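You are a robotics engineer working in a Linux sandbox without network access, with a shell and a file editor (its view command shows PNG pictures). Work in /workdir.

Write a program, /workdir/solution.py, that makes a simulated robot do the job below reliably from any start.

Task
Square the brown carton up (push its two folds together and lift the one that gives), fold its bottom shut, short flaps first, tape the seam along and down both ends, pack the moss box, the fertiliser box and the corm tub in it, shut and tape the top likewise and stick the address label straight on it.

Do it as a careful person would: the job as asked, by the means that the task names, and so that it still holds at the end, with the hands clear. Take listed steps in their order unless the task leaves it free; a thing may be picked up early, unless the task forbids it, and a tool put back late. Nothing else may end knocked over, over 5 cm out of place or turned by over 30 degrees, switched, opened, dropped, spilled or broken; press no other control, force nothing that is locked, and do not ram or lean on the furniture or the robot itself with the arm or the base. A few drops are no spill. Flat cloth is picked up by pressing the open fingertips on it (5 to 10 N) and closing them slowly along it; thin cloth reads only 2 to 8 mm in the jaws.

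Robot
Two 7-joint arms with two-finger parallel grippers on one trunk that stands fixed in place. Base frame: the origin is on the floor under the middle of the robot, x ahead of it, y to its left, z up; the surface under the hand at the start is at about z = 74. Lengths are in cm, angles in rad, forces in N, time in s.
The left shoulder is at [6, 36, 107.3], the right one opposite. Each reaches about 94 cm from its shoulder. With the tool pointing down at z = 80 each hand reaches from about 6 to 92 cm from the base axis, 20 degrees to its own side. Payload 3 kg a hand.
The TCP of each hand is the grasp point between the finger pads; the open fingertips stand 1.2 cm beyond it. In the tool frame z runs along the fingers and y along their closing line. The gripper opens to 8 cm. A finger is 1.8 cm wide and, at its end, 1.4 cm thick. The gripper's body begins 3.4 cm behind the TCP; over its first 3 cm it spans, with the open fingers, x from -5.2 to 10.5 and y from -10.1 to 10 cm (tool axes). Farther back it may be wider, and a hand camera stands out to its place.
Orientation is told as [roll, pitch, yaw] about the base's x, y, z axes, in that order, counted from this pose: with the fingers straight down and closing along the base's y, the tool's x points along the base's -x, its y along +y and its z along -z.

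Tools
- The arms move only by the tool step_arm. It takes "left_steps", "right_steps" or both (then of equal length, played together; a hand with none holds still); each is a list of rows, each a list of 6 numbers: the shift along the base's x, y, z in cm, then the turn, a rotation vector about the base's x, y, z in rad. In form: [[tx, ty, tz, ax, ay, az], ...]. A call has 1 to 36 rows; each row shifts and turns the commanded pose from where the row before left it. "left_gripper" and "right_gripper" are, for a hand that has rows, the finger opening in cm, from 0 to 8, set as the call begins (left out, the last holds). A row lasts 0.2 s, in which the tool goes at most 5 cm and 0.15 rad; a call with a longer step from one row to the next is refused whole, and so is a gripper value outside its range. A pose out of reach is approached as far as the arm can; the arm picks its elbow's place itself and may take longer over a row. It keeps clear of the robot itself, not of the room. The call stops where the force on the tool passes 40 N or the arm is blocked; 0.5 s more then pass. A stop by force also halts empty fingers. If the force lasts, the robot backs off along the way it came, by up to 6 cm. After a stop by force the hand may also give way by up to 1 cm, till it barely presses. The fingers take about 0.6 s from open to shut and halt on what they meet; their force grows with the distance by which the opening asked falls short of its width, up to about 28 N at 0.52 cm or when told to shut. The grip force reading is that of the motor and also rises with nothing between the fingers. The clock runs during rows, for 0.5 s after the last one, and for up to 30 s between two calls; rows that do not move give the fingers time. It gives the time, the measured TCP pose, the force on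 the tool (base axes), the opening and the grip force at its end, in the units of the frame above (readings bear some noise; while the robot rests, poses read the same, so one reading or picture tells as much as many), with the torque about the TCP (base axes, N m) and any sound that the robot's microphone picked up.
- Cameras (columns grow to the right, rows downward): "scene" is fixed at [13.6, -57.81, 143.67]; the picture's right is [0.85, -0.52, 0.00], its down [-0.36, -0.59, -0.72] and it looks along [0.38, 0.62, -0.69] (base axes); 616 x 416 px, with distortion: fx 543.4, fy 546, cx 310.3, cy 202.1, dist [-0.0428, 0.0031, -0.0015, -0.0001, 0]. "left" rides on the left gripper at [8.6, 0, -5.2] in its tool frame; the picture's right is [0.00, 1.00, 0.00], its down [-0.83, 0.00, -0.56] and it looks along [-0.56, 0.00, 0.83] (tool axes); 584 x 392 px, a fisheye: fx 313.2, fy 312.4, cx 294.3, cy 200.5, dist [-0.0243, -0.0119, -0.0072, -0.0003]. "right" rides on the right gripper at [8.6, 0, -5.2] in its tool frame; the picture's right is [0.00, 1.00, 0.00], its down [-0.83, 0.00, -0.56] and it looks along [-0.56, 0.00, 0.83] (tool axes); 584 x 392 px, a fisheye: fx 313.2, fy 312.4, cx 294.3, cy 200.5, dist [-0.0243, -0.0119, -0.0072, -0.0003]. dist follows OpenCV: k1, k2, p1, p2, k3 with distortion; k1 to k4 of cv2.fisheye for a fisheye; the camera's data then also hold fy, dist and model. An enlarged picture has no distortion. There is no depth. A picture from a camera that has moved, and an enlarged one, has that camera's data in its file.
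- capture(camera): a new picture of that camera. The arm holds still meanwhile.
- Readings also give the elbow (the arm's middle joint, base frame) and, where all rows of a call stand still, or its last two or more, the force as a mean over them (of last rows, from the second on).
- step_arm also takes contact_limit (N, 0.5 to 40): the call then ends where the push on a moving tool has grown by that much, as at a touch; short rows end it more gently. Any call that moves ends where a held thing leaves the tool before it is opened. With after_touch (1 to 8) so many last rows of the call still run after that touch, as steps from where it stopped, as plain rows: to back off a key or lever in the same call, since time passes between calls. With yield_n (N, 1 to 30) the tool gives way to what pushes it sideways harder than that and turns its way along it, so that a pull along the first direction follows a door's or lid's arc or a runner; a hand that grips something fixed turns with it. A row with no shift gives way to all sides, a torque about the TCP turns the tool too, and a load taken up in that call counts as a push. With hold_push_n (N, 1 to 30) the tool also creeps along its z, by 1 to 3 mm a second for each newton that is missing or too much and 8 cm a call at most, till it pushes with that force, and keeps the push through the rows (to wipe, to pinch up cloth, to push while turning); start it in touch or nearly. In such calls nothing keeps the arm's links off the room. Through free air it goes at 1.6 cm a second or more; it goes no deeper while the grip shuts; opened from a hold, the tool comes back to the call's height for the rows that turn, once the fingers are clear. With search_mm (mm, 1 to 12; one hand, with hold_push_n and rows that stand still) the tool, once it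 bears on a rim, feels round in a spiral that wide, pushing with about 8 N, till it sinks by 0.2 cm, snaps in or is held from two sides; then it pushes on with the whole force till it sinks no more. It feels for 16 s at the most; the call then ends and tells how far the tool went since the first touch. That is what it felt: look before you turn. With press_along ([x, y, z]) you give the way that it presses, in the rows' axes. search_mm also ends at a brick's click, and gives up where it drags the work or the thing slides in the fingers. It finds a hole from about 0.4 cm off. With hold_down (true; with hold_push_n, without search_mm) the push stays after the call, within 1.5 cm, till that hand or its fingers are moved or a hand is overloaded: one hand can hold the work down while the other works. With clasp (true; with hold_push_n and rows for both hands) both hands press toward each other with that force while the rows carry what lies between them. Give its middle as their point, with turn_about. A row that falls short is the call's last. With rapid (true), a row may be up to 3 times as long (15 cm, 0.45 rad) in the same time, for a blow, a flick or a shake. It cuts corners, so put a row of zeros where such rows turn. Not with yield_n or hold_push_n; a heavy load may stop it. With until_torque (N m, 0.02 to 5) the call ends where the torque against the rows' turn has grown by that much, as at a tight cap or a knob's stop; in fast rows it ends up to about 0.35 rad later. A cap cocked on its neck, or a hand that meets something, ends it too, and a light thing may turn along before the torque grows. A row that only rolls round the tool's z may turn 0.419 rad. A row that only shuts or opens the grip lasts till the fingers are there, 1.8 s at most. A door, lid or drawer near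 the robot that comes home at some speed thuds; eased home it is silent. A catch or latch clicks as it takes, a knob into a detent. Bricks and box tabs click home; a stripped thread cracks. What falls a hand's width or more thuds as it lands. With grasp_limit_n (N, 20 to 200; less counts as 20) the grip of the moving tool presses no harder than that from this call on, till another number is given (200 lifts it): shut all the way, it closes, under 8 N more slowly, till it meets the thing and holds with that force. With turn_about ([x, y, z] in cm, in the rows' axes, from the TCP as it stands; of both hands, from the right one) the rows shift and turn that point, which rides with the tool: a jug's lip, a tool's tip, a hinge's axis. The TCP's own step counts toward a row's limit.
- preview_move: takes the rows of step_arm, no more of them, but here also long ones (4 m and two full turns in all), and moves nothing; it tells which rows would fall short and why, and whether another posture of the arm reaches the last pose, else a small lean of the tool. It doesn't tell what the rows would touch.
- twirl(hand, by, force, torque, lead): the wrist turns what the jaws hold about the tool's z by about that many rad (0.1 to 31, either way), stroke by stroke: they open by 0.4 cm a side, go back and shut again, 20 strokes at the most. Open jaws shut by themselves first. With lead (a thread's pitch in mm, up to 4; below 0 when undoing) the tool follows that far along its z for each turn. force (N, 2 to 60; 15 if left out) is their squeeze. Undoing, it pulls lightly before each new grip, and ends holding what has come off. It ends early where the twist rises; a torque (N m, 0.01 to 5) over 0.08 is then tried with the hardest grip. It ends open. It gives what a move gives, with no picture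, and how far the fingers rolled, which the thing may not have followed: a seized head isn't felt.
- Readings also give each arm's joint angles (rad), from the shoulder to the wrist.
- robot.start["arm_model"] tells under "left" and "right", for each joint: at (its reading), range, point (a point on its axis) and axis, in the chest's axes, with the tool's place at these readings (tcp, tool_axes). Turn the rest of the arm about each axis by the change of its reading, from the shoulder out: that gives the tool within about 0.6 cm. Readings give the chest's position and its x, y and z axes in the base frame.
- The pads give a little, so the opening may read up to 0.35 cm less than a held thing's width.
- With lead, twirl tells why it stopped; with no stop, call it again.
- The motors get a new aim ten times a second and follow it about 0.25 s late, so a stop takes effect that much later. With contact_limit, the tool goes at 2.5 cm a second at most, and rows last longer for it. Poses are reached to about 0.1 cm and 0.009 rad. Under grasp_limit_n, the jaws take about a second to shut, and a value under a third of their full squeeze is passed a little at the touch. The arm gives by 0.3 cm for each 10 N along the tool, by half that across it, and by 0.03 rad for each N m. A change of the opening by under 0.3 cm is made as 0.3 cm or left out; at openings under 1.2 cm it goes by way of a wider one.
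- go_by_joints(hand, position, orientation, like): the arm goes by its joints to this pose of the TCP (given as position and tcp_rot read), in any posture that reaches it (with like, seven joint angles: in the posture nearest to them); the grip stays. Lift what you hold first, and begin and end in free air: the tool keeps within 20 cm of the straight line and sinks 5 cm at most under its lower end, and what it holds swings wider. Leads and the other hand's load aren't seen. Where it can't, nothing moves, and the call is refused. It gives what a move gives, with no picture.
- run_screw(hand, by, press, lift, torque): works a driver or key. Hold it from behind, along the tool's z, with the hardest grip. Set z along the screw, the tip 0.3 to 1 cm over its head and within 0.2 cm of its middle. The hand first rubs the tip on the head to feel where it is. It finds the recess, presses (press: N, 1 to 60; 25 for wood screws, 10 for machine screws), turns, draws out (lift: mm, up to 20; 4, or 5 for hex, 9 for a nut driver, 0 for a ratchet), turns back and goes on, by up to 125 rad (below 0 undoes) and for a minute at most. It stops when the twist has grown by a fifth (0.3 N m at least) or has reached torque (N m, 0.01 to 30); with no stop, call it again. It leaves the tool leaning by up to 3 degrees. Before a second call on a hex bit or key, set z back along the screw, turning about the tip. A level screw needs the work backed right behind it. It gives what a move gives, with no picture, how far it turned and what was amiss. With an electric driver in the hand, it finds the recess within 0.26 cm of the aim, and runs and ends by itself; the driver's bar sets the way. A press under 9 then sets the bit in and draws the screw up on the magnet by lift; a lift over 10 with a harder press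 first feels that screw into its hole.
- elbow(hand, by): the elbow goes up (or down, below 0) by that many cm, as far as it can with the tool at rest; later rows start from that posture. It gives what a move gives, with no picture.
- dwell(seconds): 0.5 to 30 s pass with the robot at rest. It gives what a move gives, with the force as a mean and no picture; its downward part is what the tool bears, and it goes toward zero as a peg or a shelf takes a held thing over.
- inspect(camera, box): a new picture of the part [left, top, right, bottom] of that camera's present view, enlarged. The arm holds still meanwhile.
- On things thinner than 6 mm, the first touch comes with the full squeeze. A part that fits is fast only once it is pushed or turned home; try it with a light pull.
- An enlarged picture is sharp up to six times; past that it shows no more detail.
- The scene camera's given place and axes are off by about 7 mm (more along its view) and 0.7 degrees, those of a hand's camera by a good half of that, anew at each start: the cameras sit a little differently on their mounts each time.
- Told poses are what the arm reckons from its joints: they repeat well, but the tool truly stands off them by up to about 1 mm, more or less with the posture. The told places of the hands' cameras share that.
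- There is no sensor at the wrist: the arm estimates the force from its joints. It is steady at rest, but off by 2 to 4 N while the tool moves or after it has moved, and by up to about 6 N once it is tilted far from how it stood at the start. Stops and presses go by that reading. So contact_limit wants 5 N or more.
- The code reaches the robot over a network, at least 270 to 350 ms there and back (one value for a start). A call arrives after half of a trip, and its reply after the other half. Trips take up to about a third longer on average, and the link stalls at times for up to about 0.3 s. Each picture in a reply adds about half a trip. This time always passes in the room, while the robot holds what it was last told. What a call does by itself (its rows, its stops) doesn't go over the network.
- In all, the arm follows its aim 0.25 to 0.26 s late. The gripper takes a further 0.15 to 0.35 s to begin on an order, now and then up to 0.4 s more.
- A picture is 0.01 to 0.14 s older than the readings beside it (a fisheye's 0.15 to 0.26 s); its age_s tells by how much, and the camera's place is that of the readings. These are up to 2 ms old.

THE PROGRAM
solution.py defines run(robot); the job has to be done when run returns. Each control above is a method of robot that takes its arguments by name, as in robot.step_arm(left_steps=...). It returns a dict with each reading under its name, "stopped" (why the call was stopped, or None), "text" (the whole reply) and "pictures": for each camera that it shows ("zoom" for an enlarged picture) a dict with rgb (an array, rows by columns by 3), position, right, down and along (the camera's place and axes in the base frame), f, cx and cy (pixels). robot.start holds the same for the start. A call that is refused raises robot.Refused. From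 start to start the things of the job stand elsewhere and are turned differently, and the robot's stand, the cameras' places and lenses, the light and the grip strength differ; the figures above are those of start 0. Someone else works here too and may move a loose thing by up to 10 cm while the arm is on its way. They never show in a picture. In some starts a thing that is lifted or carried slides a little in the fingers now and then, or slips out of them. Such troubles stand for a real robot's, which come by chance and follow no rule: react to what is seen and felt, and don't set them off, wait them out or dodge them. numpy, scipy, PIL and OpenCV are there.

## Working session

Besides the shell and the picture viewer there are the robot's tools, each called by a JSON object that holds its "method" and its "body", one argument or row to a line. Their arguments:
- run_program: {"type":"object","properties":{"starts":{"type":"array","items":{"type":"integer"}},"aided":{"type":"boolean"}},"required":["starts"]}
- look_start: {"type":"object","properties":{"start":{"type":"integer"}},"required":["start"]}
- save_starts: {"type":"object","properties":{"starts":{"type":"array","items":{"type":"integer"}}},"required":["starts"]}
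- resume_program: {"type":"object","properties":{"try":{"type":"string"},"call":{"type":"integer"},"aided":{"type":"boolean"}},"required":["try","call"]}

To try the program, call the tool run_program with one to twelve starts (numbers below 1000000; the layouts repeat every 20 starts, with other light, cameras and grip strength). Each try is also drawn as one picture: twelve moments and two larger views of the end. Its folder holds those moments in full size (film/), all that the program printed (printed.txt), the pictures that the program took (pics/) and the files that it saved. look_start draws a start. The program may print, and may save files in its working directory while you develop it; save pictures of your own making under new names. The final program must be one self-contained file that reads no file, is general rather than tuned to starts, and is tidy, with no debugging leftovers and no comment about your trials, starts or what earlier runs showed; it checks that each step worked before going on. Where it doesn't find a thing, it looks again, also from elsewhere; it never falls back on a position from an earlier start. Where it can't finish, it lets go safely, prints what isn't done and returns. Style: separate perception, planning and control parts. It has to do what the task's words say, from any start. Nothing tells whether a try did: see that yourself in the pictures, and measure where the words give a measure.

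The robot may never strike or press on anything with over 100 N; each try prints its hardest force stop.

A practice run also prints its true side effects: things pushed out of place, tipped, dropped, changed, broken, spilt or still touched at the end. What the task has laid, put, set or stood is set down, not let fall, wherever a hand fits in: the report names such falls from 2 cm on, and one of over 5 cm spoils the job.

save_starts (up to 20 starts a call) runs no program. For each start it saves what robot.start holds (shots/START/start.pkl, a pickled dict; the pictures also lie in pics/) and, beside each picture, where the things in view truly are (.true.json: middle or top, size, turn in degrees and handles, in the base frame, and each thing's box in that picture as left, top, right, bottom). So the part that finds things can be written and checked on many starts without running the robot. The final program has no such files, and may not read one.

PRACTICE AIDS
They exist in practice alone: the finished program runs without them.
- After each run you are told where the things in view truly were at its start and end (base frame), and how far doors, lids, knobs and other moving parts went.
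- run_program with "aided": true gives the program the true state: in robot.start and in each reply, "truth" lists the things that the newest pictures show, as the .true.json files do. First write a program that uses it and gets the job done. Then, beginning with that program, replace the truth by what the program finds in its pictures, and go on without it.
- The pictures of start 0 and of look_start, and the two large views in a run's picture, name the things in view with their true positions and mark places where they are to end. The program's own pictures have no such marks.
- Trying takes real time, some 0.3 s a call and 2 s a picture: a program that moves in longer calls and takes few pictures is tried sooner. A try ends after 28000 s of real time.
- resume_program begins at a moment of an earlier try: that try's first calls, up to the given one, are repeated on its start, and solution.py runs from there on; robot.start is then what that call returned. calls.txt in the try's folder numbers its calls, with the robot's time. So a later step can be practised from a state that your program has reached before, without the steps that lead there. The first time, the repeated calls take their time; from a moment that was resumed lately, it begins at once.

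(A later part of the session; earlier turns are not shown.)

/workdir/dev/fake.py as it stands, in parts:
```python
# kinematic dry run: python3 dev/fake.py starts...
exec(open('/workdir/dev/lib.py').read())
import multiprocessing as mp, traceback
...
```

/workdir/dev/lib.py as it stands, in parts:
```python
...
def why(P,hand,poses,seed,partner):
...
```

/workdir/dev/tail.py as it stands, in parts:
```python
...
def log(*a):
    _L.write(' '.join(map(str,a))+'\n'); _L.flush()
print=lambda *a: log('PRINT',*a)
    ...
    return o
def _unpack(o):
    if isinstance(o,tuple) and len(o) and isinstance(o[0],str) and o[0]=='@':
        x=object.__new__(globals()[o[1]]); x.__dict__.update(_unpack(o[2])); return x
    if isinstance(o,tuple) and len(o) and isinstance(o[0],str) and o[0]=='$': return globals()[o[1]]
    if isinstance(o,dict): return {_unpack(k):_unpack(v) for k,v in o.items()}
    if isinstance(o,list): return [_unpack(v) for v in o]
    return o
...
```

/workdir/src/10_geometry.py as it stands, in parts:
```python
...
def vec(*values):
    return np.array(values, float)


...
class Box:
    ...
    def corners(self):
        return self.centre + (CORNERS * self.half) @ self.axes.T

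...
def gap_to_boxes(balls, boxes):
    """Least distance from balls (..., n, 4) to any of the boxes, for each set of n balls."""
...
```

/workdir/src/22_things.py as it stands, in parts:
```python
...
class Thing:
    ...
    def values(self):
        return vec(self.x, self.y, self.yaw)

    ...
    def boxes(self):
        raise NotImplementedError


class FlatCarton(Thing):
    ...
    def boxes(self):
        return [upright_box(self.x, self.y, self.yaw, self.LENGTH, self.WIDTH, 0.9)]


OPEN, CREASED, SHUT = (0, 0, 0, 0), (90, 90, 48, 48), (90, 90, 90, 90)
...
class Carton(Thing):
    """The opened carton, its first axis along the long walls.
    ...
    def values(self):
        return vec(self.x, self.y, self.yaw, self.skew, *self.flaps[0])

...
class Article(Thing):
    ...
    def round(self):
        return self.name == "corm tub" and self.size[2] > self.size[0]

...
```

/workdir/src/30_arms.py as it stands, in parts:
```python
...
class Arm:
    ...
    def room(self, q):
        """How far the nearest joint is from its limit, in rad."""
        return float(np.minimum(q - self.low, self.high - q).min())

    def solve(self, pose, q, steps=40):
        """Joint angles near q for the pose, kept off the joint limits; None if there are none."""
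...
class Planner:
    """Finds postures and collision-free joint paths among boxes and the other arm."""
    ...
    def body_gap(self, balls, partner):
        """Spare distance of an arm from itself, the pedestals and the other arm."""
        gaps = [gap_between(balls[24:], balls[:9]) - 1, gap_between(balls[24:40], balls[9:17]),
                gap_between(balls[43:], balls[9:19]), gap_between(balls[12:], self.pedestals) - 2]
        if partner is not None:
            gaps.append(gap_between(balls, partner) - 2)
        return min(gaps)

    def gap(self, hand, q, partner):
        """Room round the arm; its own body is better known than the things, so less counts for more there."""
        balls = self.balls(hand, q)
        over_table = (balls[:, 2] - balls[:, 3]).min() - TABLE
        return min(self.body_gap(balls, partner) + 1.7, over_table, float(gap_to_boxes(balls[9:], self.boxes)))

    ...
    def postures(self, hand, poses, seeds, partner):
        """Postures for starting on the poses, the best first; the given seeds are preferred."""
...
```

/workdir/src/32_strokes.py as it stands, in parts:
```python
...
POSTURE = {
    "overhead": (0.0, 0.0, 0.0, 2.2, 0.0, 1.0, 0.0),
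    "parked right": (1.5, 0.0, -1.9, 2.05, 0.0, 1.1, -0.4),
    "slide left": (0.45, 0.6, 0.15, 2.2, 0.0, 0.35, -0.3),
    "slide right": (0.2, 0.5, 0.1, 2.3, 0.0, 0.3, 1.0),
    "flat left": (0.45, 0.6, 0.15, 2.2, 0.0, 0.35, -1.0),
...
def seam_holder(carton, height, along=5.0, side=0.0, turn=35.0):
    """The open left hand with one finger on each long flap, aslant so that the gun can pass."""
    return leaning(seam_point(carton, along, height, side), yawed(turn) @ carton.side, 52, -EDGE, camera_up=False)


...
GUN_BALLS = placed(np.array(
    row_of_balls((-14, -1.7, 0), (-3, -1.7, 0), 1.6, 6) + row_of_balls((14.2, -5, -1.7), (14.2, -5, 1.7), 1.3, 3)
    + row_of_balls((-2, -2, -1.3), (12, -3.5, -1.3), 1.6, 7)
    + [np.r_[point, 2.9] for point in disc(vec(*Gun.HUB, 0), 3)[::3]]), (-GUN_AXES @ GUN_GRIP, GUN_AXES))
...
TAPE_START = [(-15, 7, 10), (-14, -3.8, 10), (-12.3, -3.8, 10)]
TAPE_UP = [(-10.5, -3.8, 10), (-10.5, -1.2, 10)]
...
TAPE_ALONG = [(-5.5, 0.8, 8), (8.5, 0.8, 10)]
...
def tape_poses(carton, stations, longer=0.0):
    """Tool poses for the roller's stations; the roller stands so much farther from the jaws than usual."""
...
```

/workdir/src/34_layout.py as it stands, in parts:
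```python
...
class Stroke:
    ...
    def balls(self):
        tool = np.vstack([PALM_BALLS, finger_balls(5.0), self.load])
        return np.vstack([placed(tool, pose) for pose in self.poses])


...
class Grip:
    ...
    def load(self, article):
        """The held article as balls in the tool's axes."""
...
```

View /tmp/a.png

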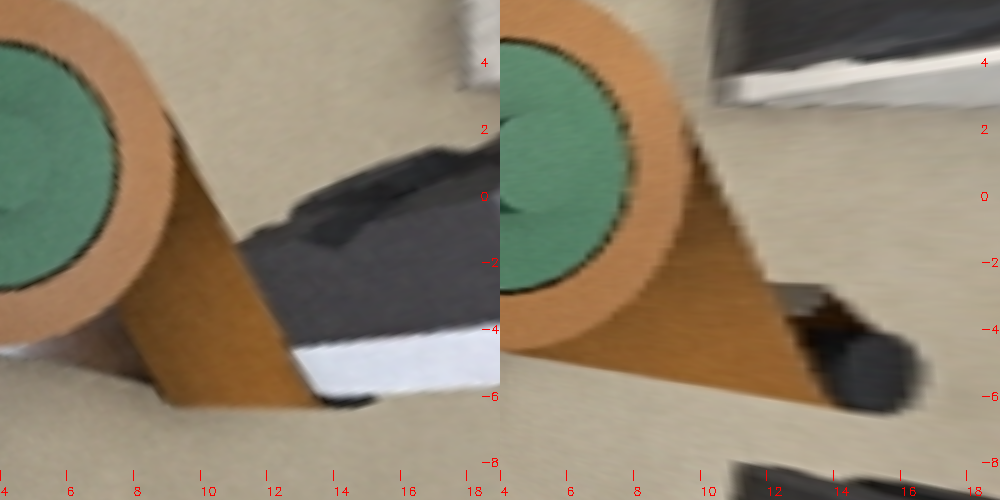

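```bash
cd /workdir && for r in 078_start104 075_start5 077_start5 078_start103 078_start100; do echo $r; grep -E "(end_tape|finish_tape|start_tape):.* R" runs/$r/log.txt | grep step | awk '{for(i=1;i<=NF;i++) if($i ~ /^o[0-9]/) printf "%s ",substr($i,2)} END{print ""}'; done; grep -E "FIT Carton" runs/078_start104/log.txt | tail -6 | cut -c1-140;  grep -E "FIT Carton" runs/078_start103/log.txt | tail -3 | cut -c1-140; grep -E "FIT Carton" runs/078_start100/log.txt | tail -3 | cut -c1-140
```

```text
078_start104
2.18 2.18 2.18 2.18 2.18 2.18 2.18 2.18 2.18 2.18 2.18 2.18 2.18 2.18 2.18 2.18 2.18 2.18 2.18 2.18 2.18 2.21 2.66 2.27 2.27 2.27 2.27 2.27 2.27 2.27 2.27 2.27 2.27 2.27 2.18 2.18 2.18 2.18 2.18 2.20 2.20 2.20 2.23 2.23 2.23 2.23 2.23 
075_start5
2.18 2.18 2.18 2.18 2.18 2.18 2.18 2.21 2.24 2.24 2.24 2.24 2.24 2.21 2.21 2.21 
077_start5
2.18 2.18 2.18 2.18 2.18 2.18 2.18 2.18 2.18 2.18 2.18 2.18 2.18 2.18 
078_start103
2.19 2.19 2.19 2.19 2.19 2.19 2.19 2.19 2.19 2.19 2.19 2.19 2.19 2.19 2.19 2.19 2.19 2.19 2.19 2.19 2.19 2.19 2.19 2.19 2.19 2.19 2.19 
078_start100
2.20 2.20 2.20 2.20 2.20 2.20 2.20 2.20 2.20 2.20 2.20 2.20 2.20 2.20 2.20 2.20 2.20 2.20 2.20 2.20 2.20 2.20 2.23 2.25 2.25 2.25 2.23 2.20 
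  FIT Carton  (50.8 -17.8 -93.8 0.0 60.0 60.0 -55.9 -48.8) v4 ERR -0.08 0.11 0.2 | z78.7 w88 T67,58,-58,-57 B90,90,90,90
  FIT Carton  (51.3 -18.7 -93.8 0.0 90.0 90.0 51.0 49.5) v4 ERR 0.06 0.19 -0.4 | z78.7 w88 T88,88,48,49 B90,?,90,90
  FIT Carton  (51.4 -16.8 -91.8 0.0 90.0 90.0 90.0 90.0) v4 ERR -0.06 0.22 -0.1 | z78.7 w88 T90,90,90,90 B90,?,90,90
  FIT Carton  (51.3 -16.8 -91.9 0.0 90.0 90.0 90.0 90.0) v4 ERR 0.01 0.16 -0.2 | z78.7 w88 T90,90,90,90 B90,?,90,90
  FIT Carton  (51.3 -16.8 -91.9 0.0 90.0 90.0 90.0 90.0) v4 ERR 0.01 0.19 -0.2 | z78.7 w88 T90,90,90,90 B90,?,90,90
  FIT Carton  (51.3 -16.7 -91.9 0.0 90.0 90.0 90.0 90.0) v4 ERR -0.10 0.19 -0.2 | z78.7 w88 T90,90,90,90 B90,?,90,90
  FIT Carton  (51.2 -18.4 -94.1 0.0 90.0 90.0 52.1 49.9) v4 ERR -0.12 0.09 -0.1 | z78.7 w88 T88,88,48,49 B90,?,90,90
  FIT Carton  (51.4 -17.9 -93.5 0.0 90.0 90.0 90.0 90.0) v4 ERR -0.12 0.17 -0.1 | z78.7 w88 T90,90,90,90 B90,?,90,90
  FIT Carton  (51.4 -17.9 -93.5 0.0 90.0 90.0 90.0 90.0) v4 ERR -0.18 0.16 -0.1 | z78.7 w88 T90,90,90,90 B90,?,90,90
  FIT Carton  (50.8 -14.2 -92.2 0.0 90.0 90.0 51.8 49.1) v4 ERR 0.12 0.05 0.0 | z78.7 w88 T87,88,48,49 B90,90,90,90
  FIT Carton  (50.8 -14.2 -91.8 0.0 90.0 90.0 90.0 90.0) v4 ERR 0.06 0.05 0.5 | z78.7 w88 T90,90,90,90 B90,90,90,90
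  FIT Carton  (50.8 -14.2 -91.9 0.0 90.0 90.0 90.0 90.0) v4 ERR 0.09 0.02 0.4 | z78.7 w88 T90,90,90,90 B90,90,90,90
```

```bash
cd /workdir && sed -n '/^class Planner/,/    def way/p' src/30_arms.py; sed -n 1,80p src/34_layout.py; sed -n '106,177p' src/34_layout.py
```

```text
class Planner:
    """Finds postures and collision-free joint paths among boxes and the other arm."""

    def __init__(self, start):
        self.arms = {hand: Arm(start["arm_model"][hand], vec(*start["chest position"]), start["chest axes"])
                     for hand in HANDS}
        self.pedestals = np.vstack([arm.pedestal for arm in self.arms.values()])
        self.boxes = []
        self.load = {hand: NO_LOAD for hand in HANDS}
        self.opening = {hand: 8.0 for hand in HANDS}
        self.random = np.random.default_rng(0)

    def tool_balls(self, hand):
        return np.vstack([PALM_BALLS, finger_balls(self.opening[hand]), self.load[hand]])

    def balls(self, hand, q):
        return self.arms[hand].balls(q, self.tool_balls(hand))

    def body_gap(self, balls, partner):
        """Spare distance of an arm from itself, the pedestals and the other arm."""
        gaps = [gap_between(balls[24:], balls[:9]) - 1, gap_between(balls[24:40], balls[9:17]),
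                gap_between(balls[43:], balls[9:19]), gap_between(balls[12:], self.pedestals) - 2]
        if partner is not None:
            gaps.append(gap_between(balls, partner) - 2)
        return min(gaps)

    def gap(self, hand, q, partner):
        """Room round the arm; its own body is better known than the things, so less counts for more there."""
        balls = self.balls(hand, q)
        over_table = (balls[:, 2] - balls[:, 3]).min() - TABLE
        return min(self.body_gap(balls, partner) + 1.7, over_table, float(gap_to_boxes(balls[9:], self.boxes)))

    def follow(self, hand, poses, seed, partner=None):
        """Joint angles at each of the poses, and how comfortably the arm goes through them."""
        arm, track, merit = self.arms[hand], [], 9.0
        for pose in poses:
            q = arm.solve(pose, track[-1] if track else seed)
            if q is None or (track and np.abs(q - track[-1]).max() > 1.3):
                return None, -99.0
            balls = self.balls(hand, q)
            around = float(gap_to_boxes(balls[9:24], self.boxes))
            over_table = (balls[:24, 2] - balls[:24, 3]).min() - TABLE
            merit = min(merit, 12 * arm.room(q) - 1, self.body_gap(balls, None), around - 1, over_table - 1)
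            if partner is not None:
                merit = min(merit, max(gap_between(balls, partner) - 2, 0.0 if track else -99.0))
            track.append(q)
        return track, merit

    def postures(self, hand, poses, seeds, partner):
        """Postures for starting on the poses, the best first; the given seeds are preferred."""
        arm, found = self.arms[hand], []
        for rank in range(len(seeds) + 24):
            if rank < len(seeds):
                seed, bonus = seeds[rank], 1.0
            else:
                seed, bonus = seeds[0] + self.random.normal(0, 0.15 + 0.04 * rank, 7), 0.0
            track, merit = self.follow(hand, poses, np.clip(seed, arm.low + 0.1, arm.high - 0.1), partner)
            if merit > -2:
                found.append((min(merit, 2.0) + bonus - 0.5 * np.linalg.norm(track[0] - seeds[0]), rank, track[0]))
                if merit > 2:
                    break
        return [q for _, _, q in sorted(found, key=lambda item: item[:2], reverse=True)]

    def route(self, hand, start, goal, partner, margin):
        """Corners of a joint path that keeps the margin wherever its two ends allow it."""
        arm = self.arms[hand]
        start_gap, goal_gap = self.gap(hand, start, partner), self.gap(hand, goal, partner)

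        def free(a, b):
            count = int(np.abs(b - a).max() / 0.06) + 2
            for k in self.random.permutation(count):
                q = a + (b - a) * k / (count - 1)
                needed = min(margin, start_gap - 0.3 + 4 * np.abs(q - start).max(),
                             goal_gap - 0.3 + 4 * np.abs(q - goal).max())
                if self.gap(hand, q, partner) < needed:
                    return False
            return True

        if free(start, goal):
            return [start, goal]
        vias = [start + (goal - start) * self.random.uniform(0, 1)
                + self.random.normal(0, self.random.uniform(0.1, 0.8), 7) for _ in range(400)]
        vias = [np.clip(q, arm.low + 0.2, arm.high - 0.2) for q in vias]
        raised = [arm.solve(shifted(arm.pose(q), up * Z), q) for q in (start, goal) for up in (6, 12, 20)]
        vias += [q for q in raised if q is not None]
        vias.sort(key=lambda q: np.linalg.norm(q - start) + np.linalg.norm(q - goal))
        heads, tails = [], []
        for q in vias:
            if self.gap(hand, q, partner) < margin:
                continue
            from_start, to_goal = free(start, q), free(q, goal)
            if from_start and to_goal:
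                return [start, q, goal]
            if from_start:
                heads.append(q)
                for tail in tails[:5]:
                    if free(q, tail):
                        return [start, q, tail, goal]
            if to_goal:
                tails.append(q)
                for head in heads[:5]:
                    if free(head, q):
                        return [start, head, q, goal]
        return None

    def way(self, hand, start, poses, seeds, partner):
# ======================================================================================
# Planning: where on the bench to work
# ======================================================================================

@dataclass
class Stroke:
    """Poses that one hand goes through, for trying a place out."""
    hand: str
    posture: str
    poses: list
    load: np.ndarray = field(default_factory=lambda: np.zeros((0, 4)))

    def balls(self):
        tool = np.vstack([PALM_BALLS, finger_balls(5.0), self.load])
        return np.vstack([placed(tool, pose) for pose in self.poses])


def paired(left, right, pairs):
    return [Stroke(hand, posture, [pair[k] for pair in pairs]) for k, (hand, posture) in enumerate(zip(HANDS, (left, right)))]


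def squaring_strokes(flat):
    """Groups of strokes; those of one group go on at the same time."""
    pairs, lying = opening_pairs(flat, 33.0), squared(flat)
    return [paired("flat left", "flat right", [fold_pair(flat, 1, 0.25)] + pairs[4::2]),
            [Stroke("right", "flat right", [wall_arc(flat, 33.0, 135)])],
            [Stroke("left", "stand up", [backed(stand_pose(lying, lying, 0), back) for back in (5, 0)])]]


def closing_strokes(carton):
    tape = [tape_poses(carton, part) for part in (TAPE_START + TAPE_ALONG[:1], TAPE_ALONG[1:] + TAPE_OVER[2::2] + TAPE_DOWN[-1:])]
    return [paired("end left", "end right", [short_flap_pair(carton, *at) for at in ((-25, 3, 60), (120, 3, 46))]),
            [Stroke("left", "near side", [near_flap_pose(carton, angle) for angle in (-60, 0, 94)]),
             Stroke("right", "far side", [short_flap_holder(carton, 0)] + [far_flap_pose(carton, a) for a in (-57, 97)])],
            [Stroke("left", "hold shut", [seam_holder(carton, 0)]), Stroke("right", "tape", tape[0], GUN_BALLS)],
            [Stroke("left", "hold shut", holder_change(carton)), Stroke("right", "tape", tape[0][-1:], GUN_BALLS)],
            [Stroke("left", "hold shut", [end_holder(carton, 0)]), Stroke("right", "tape", tape[1], GUN_BALLS)]]


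def bottom_strokes(carton):
    pairs = [clasp_pair(carton, carton, part, width) for part, width in ((0, 12), (0, 10), (0.25, 10))]
    return closing_strokes(carton) + [paired("clasp left", "clasp right", pairs)]


def turning_strokes(lying):
    pairs = [clasp_pair(lying, lying, part, width, 0.3) for part, width in ((0.5, 10), (0.75, 10), (1, 10), (1, 12))]
    upright = replace(lying, stance="upright")
    return [paired("clasp left", "clasp right", pairs),
            [Stroke("left", "stand up", [backed(stand_pose(lying, upright, 0), 5), stand_pose(lying, upright, 0.25, 2)])]]


def filling_strokes(carton):
    spot = label_spot(carton)
    return [[Stroke("left", "stand up", [stand_pose(carton, carton, part) for part in (0.5, 0.75, 1)])],
            paired("spread left", "far side", [spread_pair(carton, angle) for angle in (22, -40, -100)]),
            [Stroke("left", "pack, camera left", [pack_pose(carton, 4, z) for z in (100, 80)])],
            [Stroke("left", "pack, camera right", [pack_pose(carton, -4, z) for z in (100, 80)])],
            [Stroke("left", "lay label", [label_lay(spot)])],
            [Stroke("right", "press label", [label_press(spot, 2.9, 0)])]]


def reach_merit(planner, groups):
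    """The least comfort of the arms over the groups of strokes."""
    least, loads = 9.0, dict(planner.load)
    for group in groups:
        outlines = []
        for stroke in group:
            planner.load[stroke.hand] = stroke.load
            track, merit = planner.follow(stroke.hand, stroke.poses, vec(*POSTURE[stroke.posture]))
            least = min(least, merit)
            if track:
                outlines.append([planner.balls(stroke.hand, q) for q in track])
        if len(outlines) == 2:
            left, right = outlines
            pairs = zip(left, right) if len(left) == len(right) else product(left, right)
            least = min(least, *[gap_between(*pair) - 1 for pair in pairs])
    planner.load = loads
    return least


class Stage:
    """A part of the job that is done in one place: its strokes and the room that the carton takes."""

    def __init__(self, thing, strokes, body, footprint, packed=False):
        self.thing, self.strokes, self.footprint = thing, strokes, footprint
        own = [stroke for group in strokes(thing(0, 0, 0)) for stroke in group]
        self.bare = np.vstack([body] + [stroke.balls() for stroke in own if len(stroke.load) == 0])
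        self.all = np.vstack([self.bare] + [stroke.balls() for stroke in own if len(stroke.load)])
        self.beside_goods = body if packed else self.all

    def room(self, world, places):
        """For each place: the gap to what cannot be put aside, less any overhang of the table's edge."""
        support = world.bench.inside(at_places(self.footprint, places)).min(axis=1)
        gaps = [gaps_at(self.all, places, [box]) for box in world.fixed_boxes()]
        return np.minimum.reduce(gaps + [gaps_at(self.bare, places, world.gun.boxes()), support])

    def crowding(self, goods, places):
        """For each place: how many of the goods are in the way."""
        return sum(gaps_at(self.beside_goods, places, article.boxes()) < GOODS_GAP for article in goods)

    def occupied(self, thing):
        return at_places(self.beside_goods, thing.values()[None, :3])[0]


GOODS_GAP, CROWDING = 0.5, 1.0
SQUARING = Stage(FlatCarton, squaring_strokes, slab_balls(FlatCarton.LENGTH, FlatCarton.WIDTH, TABLE + 0.6),
                 slab_balls(FlatCarton.LENGTH, 9, TABLE))
BOTTOM = Stage(lambda x, y, yaw: Carton(x, y, yaw, "on flaps"), bottom_strokes,
               slab_balls(21, 15, TABLE + 1), slab_balls(21, 15, TABLE))
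TURNING = Stage(lambda x, y, yaw: Carton(x, y, yaw, "lying", (OPEN, SHUT)), turning_strokes,
                slab_balls(21, 22, TABLE + 1), slab_balls(21, 12, TABLE))
TOP = Stage(lambda x, y, yaw: Carton(x, y, yaw, "upright"),
            lambda carton: filling_strokes(carton) + closing_strokes(carton),
            np.vstack([slab_balls(21, 15, TABLE + 1), slab_balls(21, 27, TABLE + 8)]), slab_balls(21, 15, TABLE), True)


def place_grid(world, yaws):
    """Places between the gun and the feeder, and how much each strays from the handiest one."""
    xs, ys = np.arange(36.0, 68, 1.5), np.arange(world.gun.y + 18, world.feeder.y - 15, 1.5)
    places = np.stack(np.meshgrid(xs, ys, yaws), -1).reshape(-1, 3)
    return places, (((places - [51, -18, -91]) / [9, 14, 12]) ** 2).sum(axis=1)


def best_place(places, scores, correction, trials=40):
    """The place with the best score after a correction (never above zero) that is costly to work out."""
    best, top = None, -np.inf
    for k in np.argsort(-scores)[:trials]:
        if scores[k] > top + 0.1:
            score = scores[k] + correction(places[k])
            if score > top:
                best, top = places[k], score
    return best


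def ease(gap):
    """Worth of a gap: each cm counts for much while it is tight and for nothing once it is ample."""
    return np.interp(gap, [-20, 0.3, 1.1, 3.0], [-90, -2.0, -0.35, 0.0])


def choose_work_place(planner, world, stage, goods):
    places, stray = place_grid(world, np.arange(-106.0, -70, 5))
    scores = ease(stage.room(world, places)) - CROWDING * stage.crowding(goods, places) - stray

    def correction(place):
        return ease(reach_merit(planner, stage.strokes(stage.thing(*place))))
    return stage.thing(*best_place(places, scores, correction))


DRAG_BALLS = np.vstack([slab_balls(FlatCarton.LENGTH, FlatCarton.WIDTH, TABLE + 0.6)] + [
    Stroke(hand, "", [pose]).balls() for hand, pose in zip(HANDS, drag_pair(FlatCarton(0, 0, 0), 0))])
```

```bash
cd /workdir && cat >> dev/lib.py <<'E'
def load_state(run,k):
    src=open('/workdir/dev/tail.py').read(); i=src.index('def _unpack'); j=src.index('_JOB=[]'); exec(src[i:j],globals())
    st=_unpack(pickle.load(open('/workdir/runs/%s/state%d.pkl'%(run,k),'rb'))); P=Planner(st['start']); return st['job'],P
def qlog(run,n):
    l=[l for l in open('/workdir/runs/%s/log.txt'%run) if l.startswith('  #%d '%n)][0]; return vec(*map(float,l.split('q(')[1].split(')')[0].split()))
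E
cat > /tmp/q.py <<'E'
exec(open('/workdir/dev/lib.py').read())
J,P=load_state('078_start107',6); W=J['world']; c=Carton(54.4,-13.5,-87.2,'on flaps',(SHUT,OPEN),2.4)
W=replace(W,gun=None,carton=c); P.boxes=W.boxes(); P.load['right']=GUN_BALLS; P.opening={'left':8,'right':2.2}
ql=P.arms['left'].solve(seam_holder(c,-0.9),qlog('078_start107',197)); print(ql, POSTURE['hold shut'])
partner=P.balls('left',ql); qs=qlog('078_start107',194)
poses=tape_poses(c,TAPE_START+TAPE_ALONG[:1])
for g in P.postures('right',poses,[vec(*POSTURE['tape']),qs],partner)[:3]:
    b=P.balls('right',g); print(g,P.gap('right',g,partner),P.body_gap(b,partner),[round(float(gap_to_boxes(b[9:],[x])),1) for x in P.boxes],P.gap('right',qs,partner))
why(P,'right',poses,POSTURE['tape'],partner)
print(W.bench.surroundings[0].corners().min(0))
E
python3 /tmp/q.py
```

```text
[ 1.77  1.35 -1.22  1.34  0.3   1.09  1.56] (1.7, 1.3, -1.1, 1.5, 0.6, 1.1, 1.7)
   none
[  85.79 -103.16   56.37]
```

```bash
cd /workdir && sed -n '/^class Arm/,/^class Planner/p' src/30_arms.py; sed -n 1,31p src/32_strokes.py; cat >> /tmp/q.py <<'E'
arm=P.arms['right']
for cc in (Carton(54,-13.4,-91,'on flaps'),c):
    print(cc.values()[:3])
    for pose in tape_poses(cc,TAPE_START+TAPE_UP+TAPE_ALONG):
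        q=arm.solve(pose,vec(*POSTURE['tape'])); print(pose[0],pose[1][:,2],q, None if q is None else arm.room(q), np.linalg.norm(pose[0]-10.3*pose[1][:,2]-arm.points[0]))
print(arm.low,arm.high)
E
python3 /tmp/q.py | tail -18
```

```text
class Arm:
    """Kinematics and outline (as balls) of one arm, from the joint axes that the robot reports."""

    def __init__(self, model, chest, chest_axes):
        frame = np.array(chest_axes, float).T
        self.zero = np.array(model["at"])
        self.low, self.high = np.array(model["range"]).T
        self.points = np.array(model["point"]) @ frame.T + chest
        self.axes = np.array([unit(frame @ axis) for axis in model["axis"]])
        self.tcp = frame @ np.array(model["tcp"]) + chest
        self.tool = squared_up(frame @ np.array(model["tool_axes"]).T)
        self.cross = np.array([[[0, -z, y], [z, 0, -x], [-y, x, 0]] for x, y, z in self.axes])
        self.cross2 = self.cross @ self.cross
        shoulder, elbow, wrist, pitch = self.points[0], self.points[3], self.points[4], self.axes[5]
        fore = self.axes[4] * np.sign(self.axes[4] @ (wrist - elbow))
        links = [
            (0, row_of_balls(shoulder - 7 * self.axes[1], shoulder + 7 * self.axes[1], 7.5, 2)),
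            (1, row_of_balls(shoulder, self.points[2], 6, 5)[1:]),
            (2, row_of_balls(elbow - 5 * self.axes[3], elbow + 5 * self.axes[3], 6, 3)),
            (3, row_of_balls(wrist - 38.4 * fore, wrist - 22.4 * fore, 5.8, 4)),
            (4, row_of_balls(wrist - 20 * fore + 4 * pitch, wrist + 8.5 * pitch, 3.8, 6)),
            (4, row_of_balls(wrist, wrist + 6 * pitch, 5.3, 2)),
            (5, row_of_balls(wrist, self.tcp - 20.7 * self.tool[:, 2], 5.2, 3))]
        self.link_of_ball = np.array([link for link, balls in links for _ in balls])
        self.link_balls = np.array([ball for _, balls in links for ball in balls])
        self.pedestal = np.array(row_of_balls(shoulder - 28 * Z, shoulder, 8, 5))

    def _links(self, q):
        change = np.asarray(q) - self.zero
        turns = np.eye(3) + np.sin(change)[:, None, None] * self.cross
        turns += (1 - np.cos(change))[:, None, None] * self.cross2
        rotations, shifts = np.zeros((7, 3, 3)), np.zeros((7, 3))
        r, t = np.eye(3), np.zeros(3)
        for i in range(7):
            pivot = r @ self.points[i] + t
            r = r @ turns[i]
            t = pivot - r @ self.points[i]
            rotations[i], shifts[i] = r, t
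        return rotations, shifts

    def pose(self, q):
        r, t = self._links(q)
        return r[6] @ self.tcp + t[6], r[6] @ self.tool

    def balls(self, q, tool_balls):
        r, t = self._links(q)
        link = self.link_of_ball
        centres = np.einsum("nij,nj->ni", r[link], self.link_balls[:, :3]) + t[link]
        tool = placed(tool_balls, (r[6] @ self.tcp + t[6], r[6] @ self.tool))
        return np.vstack([np.c_[centres, self.link_balls[:, 3]], tool])

    def room(self, q):
        """How far the nearest joint is from its limit, in rad."""
        return float(np.minimum(q - self.low, self.high - q).min())

    def solve(self, pose, q, steps=40):
        """Joint angles near q for the pose, kept off the joint limits; None if there are none."""
        q = np.array(q, float)
        middle, half = (self.low + self.high) / 2, (self.high - self.low) / 2
        for step in range(steps + 1):
            r, t = self._links(q)
            tcp = r[6] @ self.tcp + t[6]
            error = np.r_[(pose[0] - tcp) / 30, turn_between(r[6] @ self.tool, pose[1])]
            if step == steps or (step > 3 and np.linalg.norm(error) < 1e-3):
                break
            axes = np.einsum("nij,nj->ni", r, self.axes)
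            levers = tcp - np.einsum("nij,nj->ni", r, self.points) - t
            jacobian = np.vstack([np.cross(axes, levers).T / 30, axes.T])
            used = (q - middle) / half
            weighted = jacobian / (1 + 20 * used ** 8)
            inverse = weighted.T @ np.linalg.inv(weighted @ jacobian.T + 1e-4 * np.eye(6))
            drift = -0.08 * used ** 5 * (step < steps - 6)
            change = inverse @ (error - jacobian @ drift) + drift
            q += change * min(1.0, 0.4 / (np.abs(change).max() + 1e-9))
            q = np.clip(q, self.low + 0.05, self.high - 0.05)
        return q if np.linalg.norm(error) < 0.005 else None


class Planner:
# ======================================================================================
# Planning: the strokes of the job
# ======================================================================================

# Joint angles that suit each kind of stroke; the planner starts its search from them.
POSTURE = {
    "overhead": (0.0, 0.0, 0.0, 2.2, 0.0, 1.0, 0.0),
    "parked right": (1.5, 0.0, -1.9, 2.05, 0.0, 1.1, -0.4),
    "slide left": (0.45, 0.6, 0.15, 2.2, 0.0, 0.35, -0.3),
    "slide right": (0.2, 0.5, 0.1, 2.3, 0.0, 0.3, 1.0),
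    "flat left": (0.45, 0.6, 0.15, 2.2, 0.0, 0.35, -1.0),
    "flat right": (1.0, 0.6, -0.8, 2.45, 1.3, 0.55, 0.9),
    "end left": (0.3, 0.4, 0.3, 2.2, 1.6, 0.7, 0.7),
    "end right": (0.3, 0.5, -0.6, 2.3, 1.3, 1.4, 0.4),
    "near side": (1.0, 0.1, 0.3, 2.4, -1.4, 1.0, -0.8),
    "far side": (0.2, 0.3, 0.0, 1.8, 0.0, 1.5, -3.0),
    "stand up": (0.7, 0.4, 0.5, 2.35, -1.8, 1.1, -0.5),
    "hold shut": (1.7, 1.3, -1.1, 1.5, 0.6, 1.1, 1.7),
    "tape": (-0.1, 0.7, 0.5, 1.2, 0.4, 2.4, 0.2),
    "clasp left": (0.3, 0.5, 0.3, 2.3, 2.2, 1.2, -0.9),
    "clasp right": (0.1, 0.5, -0.5, 2.4, 1.4, 1.8, -0.8),
    "spread left": (1.0, 0.1, 0.3, 2.4, -1.0, 1.0, 0.0),
    "pack, camera left": (0.5, 0.4, 0.3, 1.8, -0.1, 1.3, -0.8),
    "pack, camera right": (1.8, 1.1, -1.5, 1.6, 1.1, 1.5, 1.8),
    "take label": (0.3, 0.4, 0.1, 2.3, -2.3, 0.5, -2.1),
    "lay label": (0.8, 0.5, 0.0, 2.0, 1.6, 0.6, -0.6),
    "press label": (0.3, 0.5, -0.6, 2.3, 1.3, 1.4, -2.7),
}
TIP, EDGE, FINGER, CARD = 1.2, 0.85, 1.4, 0.35


[  85.79 -103.16   56.37]
[ 54.  -13.4 -91. ]
[ 54.26   1.64 115.54] [-0.96  0.07 -0.29] None None 69.74681270278752
[ 54.25   0.64 104.74] [-0.96  0.07 -0.29] None None 68.29563213451954
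[ 54.22  -1.06 104.74] [-0.96  0.07 -0.29] [0.22 1.13 0.46 0.66 0.49 2.42 0.76] 0.553021113906826 67.39098711900573
[ 54.18  -2.86 104.74] [-0.96  0.07 -0.29] [0.18 1.05 0.45 0.79 0.46 2.39 0.7 ] 0.6760851009283713 66.46710793574994
[ 54.18  -2.86 107.34] [-0.96  0.07 -0.29] [0.18 1.05 0.46 0.73 0.5  2.43 0.75] 0.6286873722437606 66.53382645731988
[ 54.11  -7.21 109.33] [-0.96  0.06 -0.29] [0.11 0.93 0.44 0.88 0.47 2.45 0.7 ] 0.6733593419659272 64.6280313470997
[ 53.85 -21.85 109.34] [-0.96  0.07 -0.29] [-0.12  0.73  0.4   1.18  0.27  2.47  0.36] 0.6538427987274567 59.43554505641018
[ 54.4 -13.5 -87.2]
[ 53.67   1.53 115.54] [-0.96  0.   -0.29] None None 69.55870411527778
[ 53.71   0.53 104.74] [-0.96  0.   -0.29] None None 68.15231337618263
[ 53.8   -1.17 104.74] [-0.96  0.   -0.29] [0.19 1.35 1.03 0.42 0.05 2.52 0.94] 0.31530811867196523 67.32973279561898
[ 53.88  -2.97 104.74] [-0.96  0.   -0.29] [0.22 1.12 0.47 0.67 0.42 2.47 0.7 ] 0.5607197213339298 66.49505572423432
[ 53.88  -2.97 107.34] [-0.96  0.   -0.29] [0.23 1.14 0.49 0.57 0.46 2.53 0.77] 0.46125505082936197 66.56174623219522
[ 54.1   -7.31 109.33] [-0.96 -0.01 -0.29] [0.14 1.   0.46 0.76 0.42 2.53 0.7 ] 0.5918168335145979 64.87470879904552
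[ 54.81 -21.95 109.34] [-0.96  0.   -0.29] [-0.09  0.8   0.42  1.06  0.2   2.54  0.33] 0.5822875859308856 60.51967678500219
[-2.86 -1.73 -2.86  0.1  -2.86 -0.58 -3.65] [2.86 1.73 2.86 3.04 2.86 3.12 2.08]
```

```bash
cd /workdir && sed -n 32,146p src/32_strokes.py; grep -h "MOVED" runs/078_*/log.txt | awk '{print}' | grep -v "gun" | awk '{z1=$(NF-4); z2=$NF; gsub(/\)/,"",z1); gsub(/\)/,"",z2); if (z1==z2 && z1!="76.7" && z1!="80.2" && z1!="77.3") print}'
```

```text
def leaning(point, inward, tilt, edge=0.0, camera_up=True):
    """Fingers tilted from the vertical towards inward, with their upper (+) or lower (-) tip edge at the point."""
    fingers, up = sin(tilt) * inward - cos(tilt) * Z, cos(tilt) * inward + sin(tilt) * Z
    return point - TIP * fingers - edge * up, axes_zx(fingers, up if camera_up else -up)


def inwards(thing):
    """The ways towards the middle for the left hand and the right hand."""
    return thing.along, -thing.along


def blend(first, second, part):
    start = first.values()[:3]
    x, y, yaw = start + part * (second.values()[:3] - start)
    return replace(first, x=x, y=y, yaw=yaw)


def drag_pair(flat, height):
    """Both hands' fingertips so far above the flat carton."""
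    camera_side = heading(flat.yaw + 225)
    return [leaning(flat.at(along, 0, TABLE + top + height), camera_side, 0) for along, top in ((-11, 0.9), (11, 1.1))]


def fold_stop(flat, along, tilt=4.0, height=0.25):
    """The left fingertips against the left fold, which has moved on by along."""
    return leaning(flat.at(along - 16.5, 0, TABLE + height), flat.along, tilt, EDGE, camera_up=False)


def fold_lift(flat, along, height):
    """The right fingertips in the right fold, measured from where the left fold lay."""
    return leaning(flat.at(along - 16.5, 0, TABLE + height), -flat.along, 4, EDGE)


def fold_pair(flat, gap, height):
    """Both hands so far outside the folds."""
    return fold_stop(flat, -gap, height=height), fold_lift(flat, 33 + gap, max(height, 0.9))


def opening_pairs(flat, span):
    """The left fold is pushed along the table while the right one is lifted, so that the walls rise."""
    stages = [(2, 1.4, 4, 0.25), (8, 1.3, 4, 0.25), (13, 1.0, 4, 0.3), (20, 0.8, 4, 0.35), (30, 0.7, 4, 0.4),
              (40, 0.6, 10, 0.7), (50, 0.5, 17, 0.9), (60, 0.3, 23, 1.05), (70, 0.2, 27, 1.15), (79, 0.1, 27, 1.15)]
    return [(fold_stop(flat, 12.9 - 13 * cos(angle) + squeeze / 2, tilt, height),
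             fold_lift(flat, span - squeeze / 2, 0.45 + 13 * sin(angle))) for angle, squeeze, tilt, height in stages]


def wall_arc(flat, span, angle, press=0.0):
    """The right fingertips on the upper right fold as the walls swing to this angle."""
    return fold_lift(flat, span - 13 * cos(79) + 13 * cos(angle), 0.45 + 13 * sin(angle) - press)


def squared(flat):
    return Carton(*flat.at(4.1, 0, 0)[:2], flat.yaw)


def stand_pose(lying, standing, part, lift=0.0):
    """The left hand on the near flap of the left wall, part of the way from lying to standing."""
    now, angle = blend(lying, standing, part), 90 * part
    foot = Carton.MIDDLE[standing.stance] - TABLE + 0.1
    middle = now.at(0, 0, TABLE + Carton.SHORT * cos(angle) + foot * sin(angle) + lift)
    turn = rotation(-now.along, angle)
    tool = rotation(-now.along, angle - 60) @ axes_zy(-Z, now.along)
    return middle + turn @ (-10.17 * now.along - 9.7 * now.side + 2 * Z), tool


def clasp_pair(standing, lying, part, half_width, lift=0.0):
    """Both hands' fingertips on the short walls, part of the way from standing to lying."""
    now, angle = blend(standing, lying, part), 90 * part
    middle = now.at(0, 0, TABLE + 11.05 * cos(angle) + Carton.SHORT * sin(angle) + lift)
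    point = middle + rotation(-now.along, angle) @ (2.5 * Z - 4 * now.side)
    roll, pair = rotation(-now.along, angle - 60), []
    for inward in inwards(now):
        position, axes = leaning(-half_width * inward, inward, 83)
        pair.append((point + roll @ position, roll @ axes))
    return pair


def flap_pose(hinge, inward, angle, radius, tilt, camera_up=True):
    """Fingertips that roll on a flap's outer face without sliding; their lower edge bears at the radius."""
    along, face = sin(angle) * inward + cos(angle) * Z, sin(angle) * Z - cos(angle) * inward
    if angle > 90 - tilt:
        return leaning(hinge + radius * along + CARD * face, inward, tilt, -EDGE, camera_up)
    if angle >= -tilt:
        return leaning(hinge + (radius + 2 * EDGE) * along + CARD * face, inward, tilt, EDGE, camera_up)
    rim = leaning(hinge + Carton.FLAP * along + CARD * face, inward, tilt, EDGE, camera_up)
    return backed(rim, radius + 2 * EDGE - Carton.FLAP)


def short_flap_pair(carton, angle, radius, tilt, limits=(180, 180)):
    return [flap_pose(carton.middle + 4.2 * Z - 10 * inward, inward, min(angle, limit), radius, tilt)
            for inward, limit in zip(inwards(carton), limits)]


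def short_flap_holder(carton, height, back=2.7):
    """The right hand with one finger at the tip of each short flap."""
    return leaning(carton.middle + (4.55 + height) * Z + back * carton.side, -carton.side, 15, -EDGE, camera_up=False)


def near_flap_pose(carton, angle, radius=3.9):
    tilt = np.interp(angle, [45, 94], [70, 64])
    return flap_pose(carton.middle + 4.55 * Z - 6.5 * carton.side, carton.side, angle, radius, tilt)


def far_flap_pose(carton, angle):
    hinge = carton.middle + 4.55 * Z + 6.5 * carton.side - 3 * carton.along
    return flap_pose(hinge, -carton.side, angle, 3.8, np.interp(angle, [-57, 0], [5, 20]), camera_up=False)


def spread_pair(carton, angle, lift=0.0):
    """Both hands hooked inside the long flaps."""
    pair = []
    for inward, last_tilt in ((carton.side, 18), (-carton.side, 0)):
        along, face = sin(angle) * inward + cos(angle) * Z, cos(angle) * inward - sin(angle) * Z
        point = carton.middle + (4.55 + lift) * Z - 6.5 * inward + 5 * along + 0.2 * face
        pair.append(leaning(point, inward, np.interp(angle, [-80, 0, 22], [last_tilt, 28, 30]), -EDGE, camera_up=False))
  MOVED corm tub (51.7 1.5 76.6) -> (52.8 5.2 76.6)
  MOVED fertiliser box (43.0 2.5 75.5) -> (33.4 6.8 75.5)
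  MOVED corm tub (34.6 -1.0 76.6) -> (64.0 -7.0 76.6)
  MOVED corm tub (64.0 -7.0 76.6) -> (47.5 5.2 76.6)
  MOVED corm tub (52.7 -13.7 77.2) -> (52.8 -12.9 77.2)
  MOVED corm tub (52.8 -12.9 77.2) -> (53.2 -13.7 77.2)
  MOVED corm tub (53.2 -13.7 77.2) -> (53.2 -11.8 77.2)
  MOVED corm tub (47.9 5.8 76.6) -> (51.9 17.5 76.6)
  MOVED moss box (34.4 8.3 76.0) -> (71.8 17.5 76.0)
  MOVED corm tub (54.1 10.5 76.6) -> (59.9 17.9 76.6)
```

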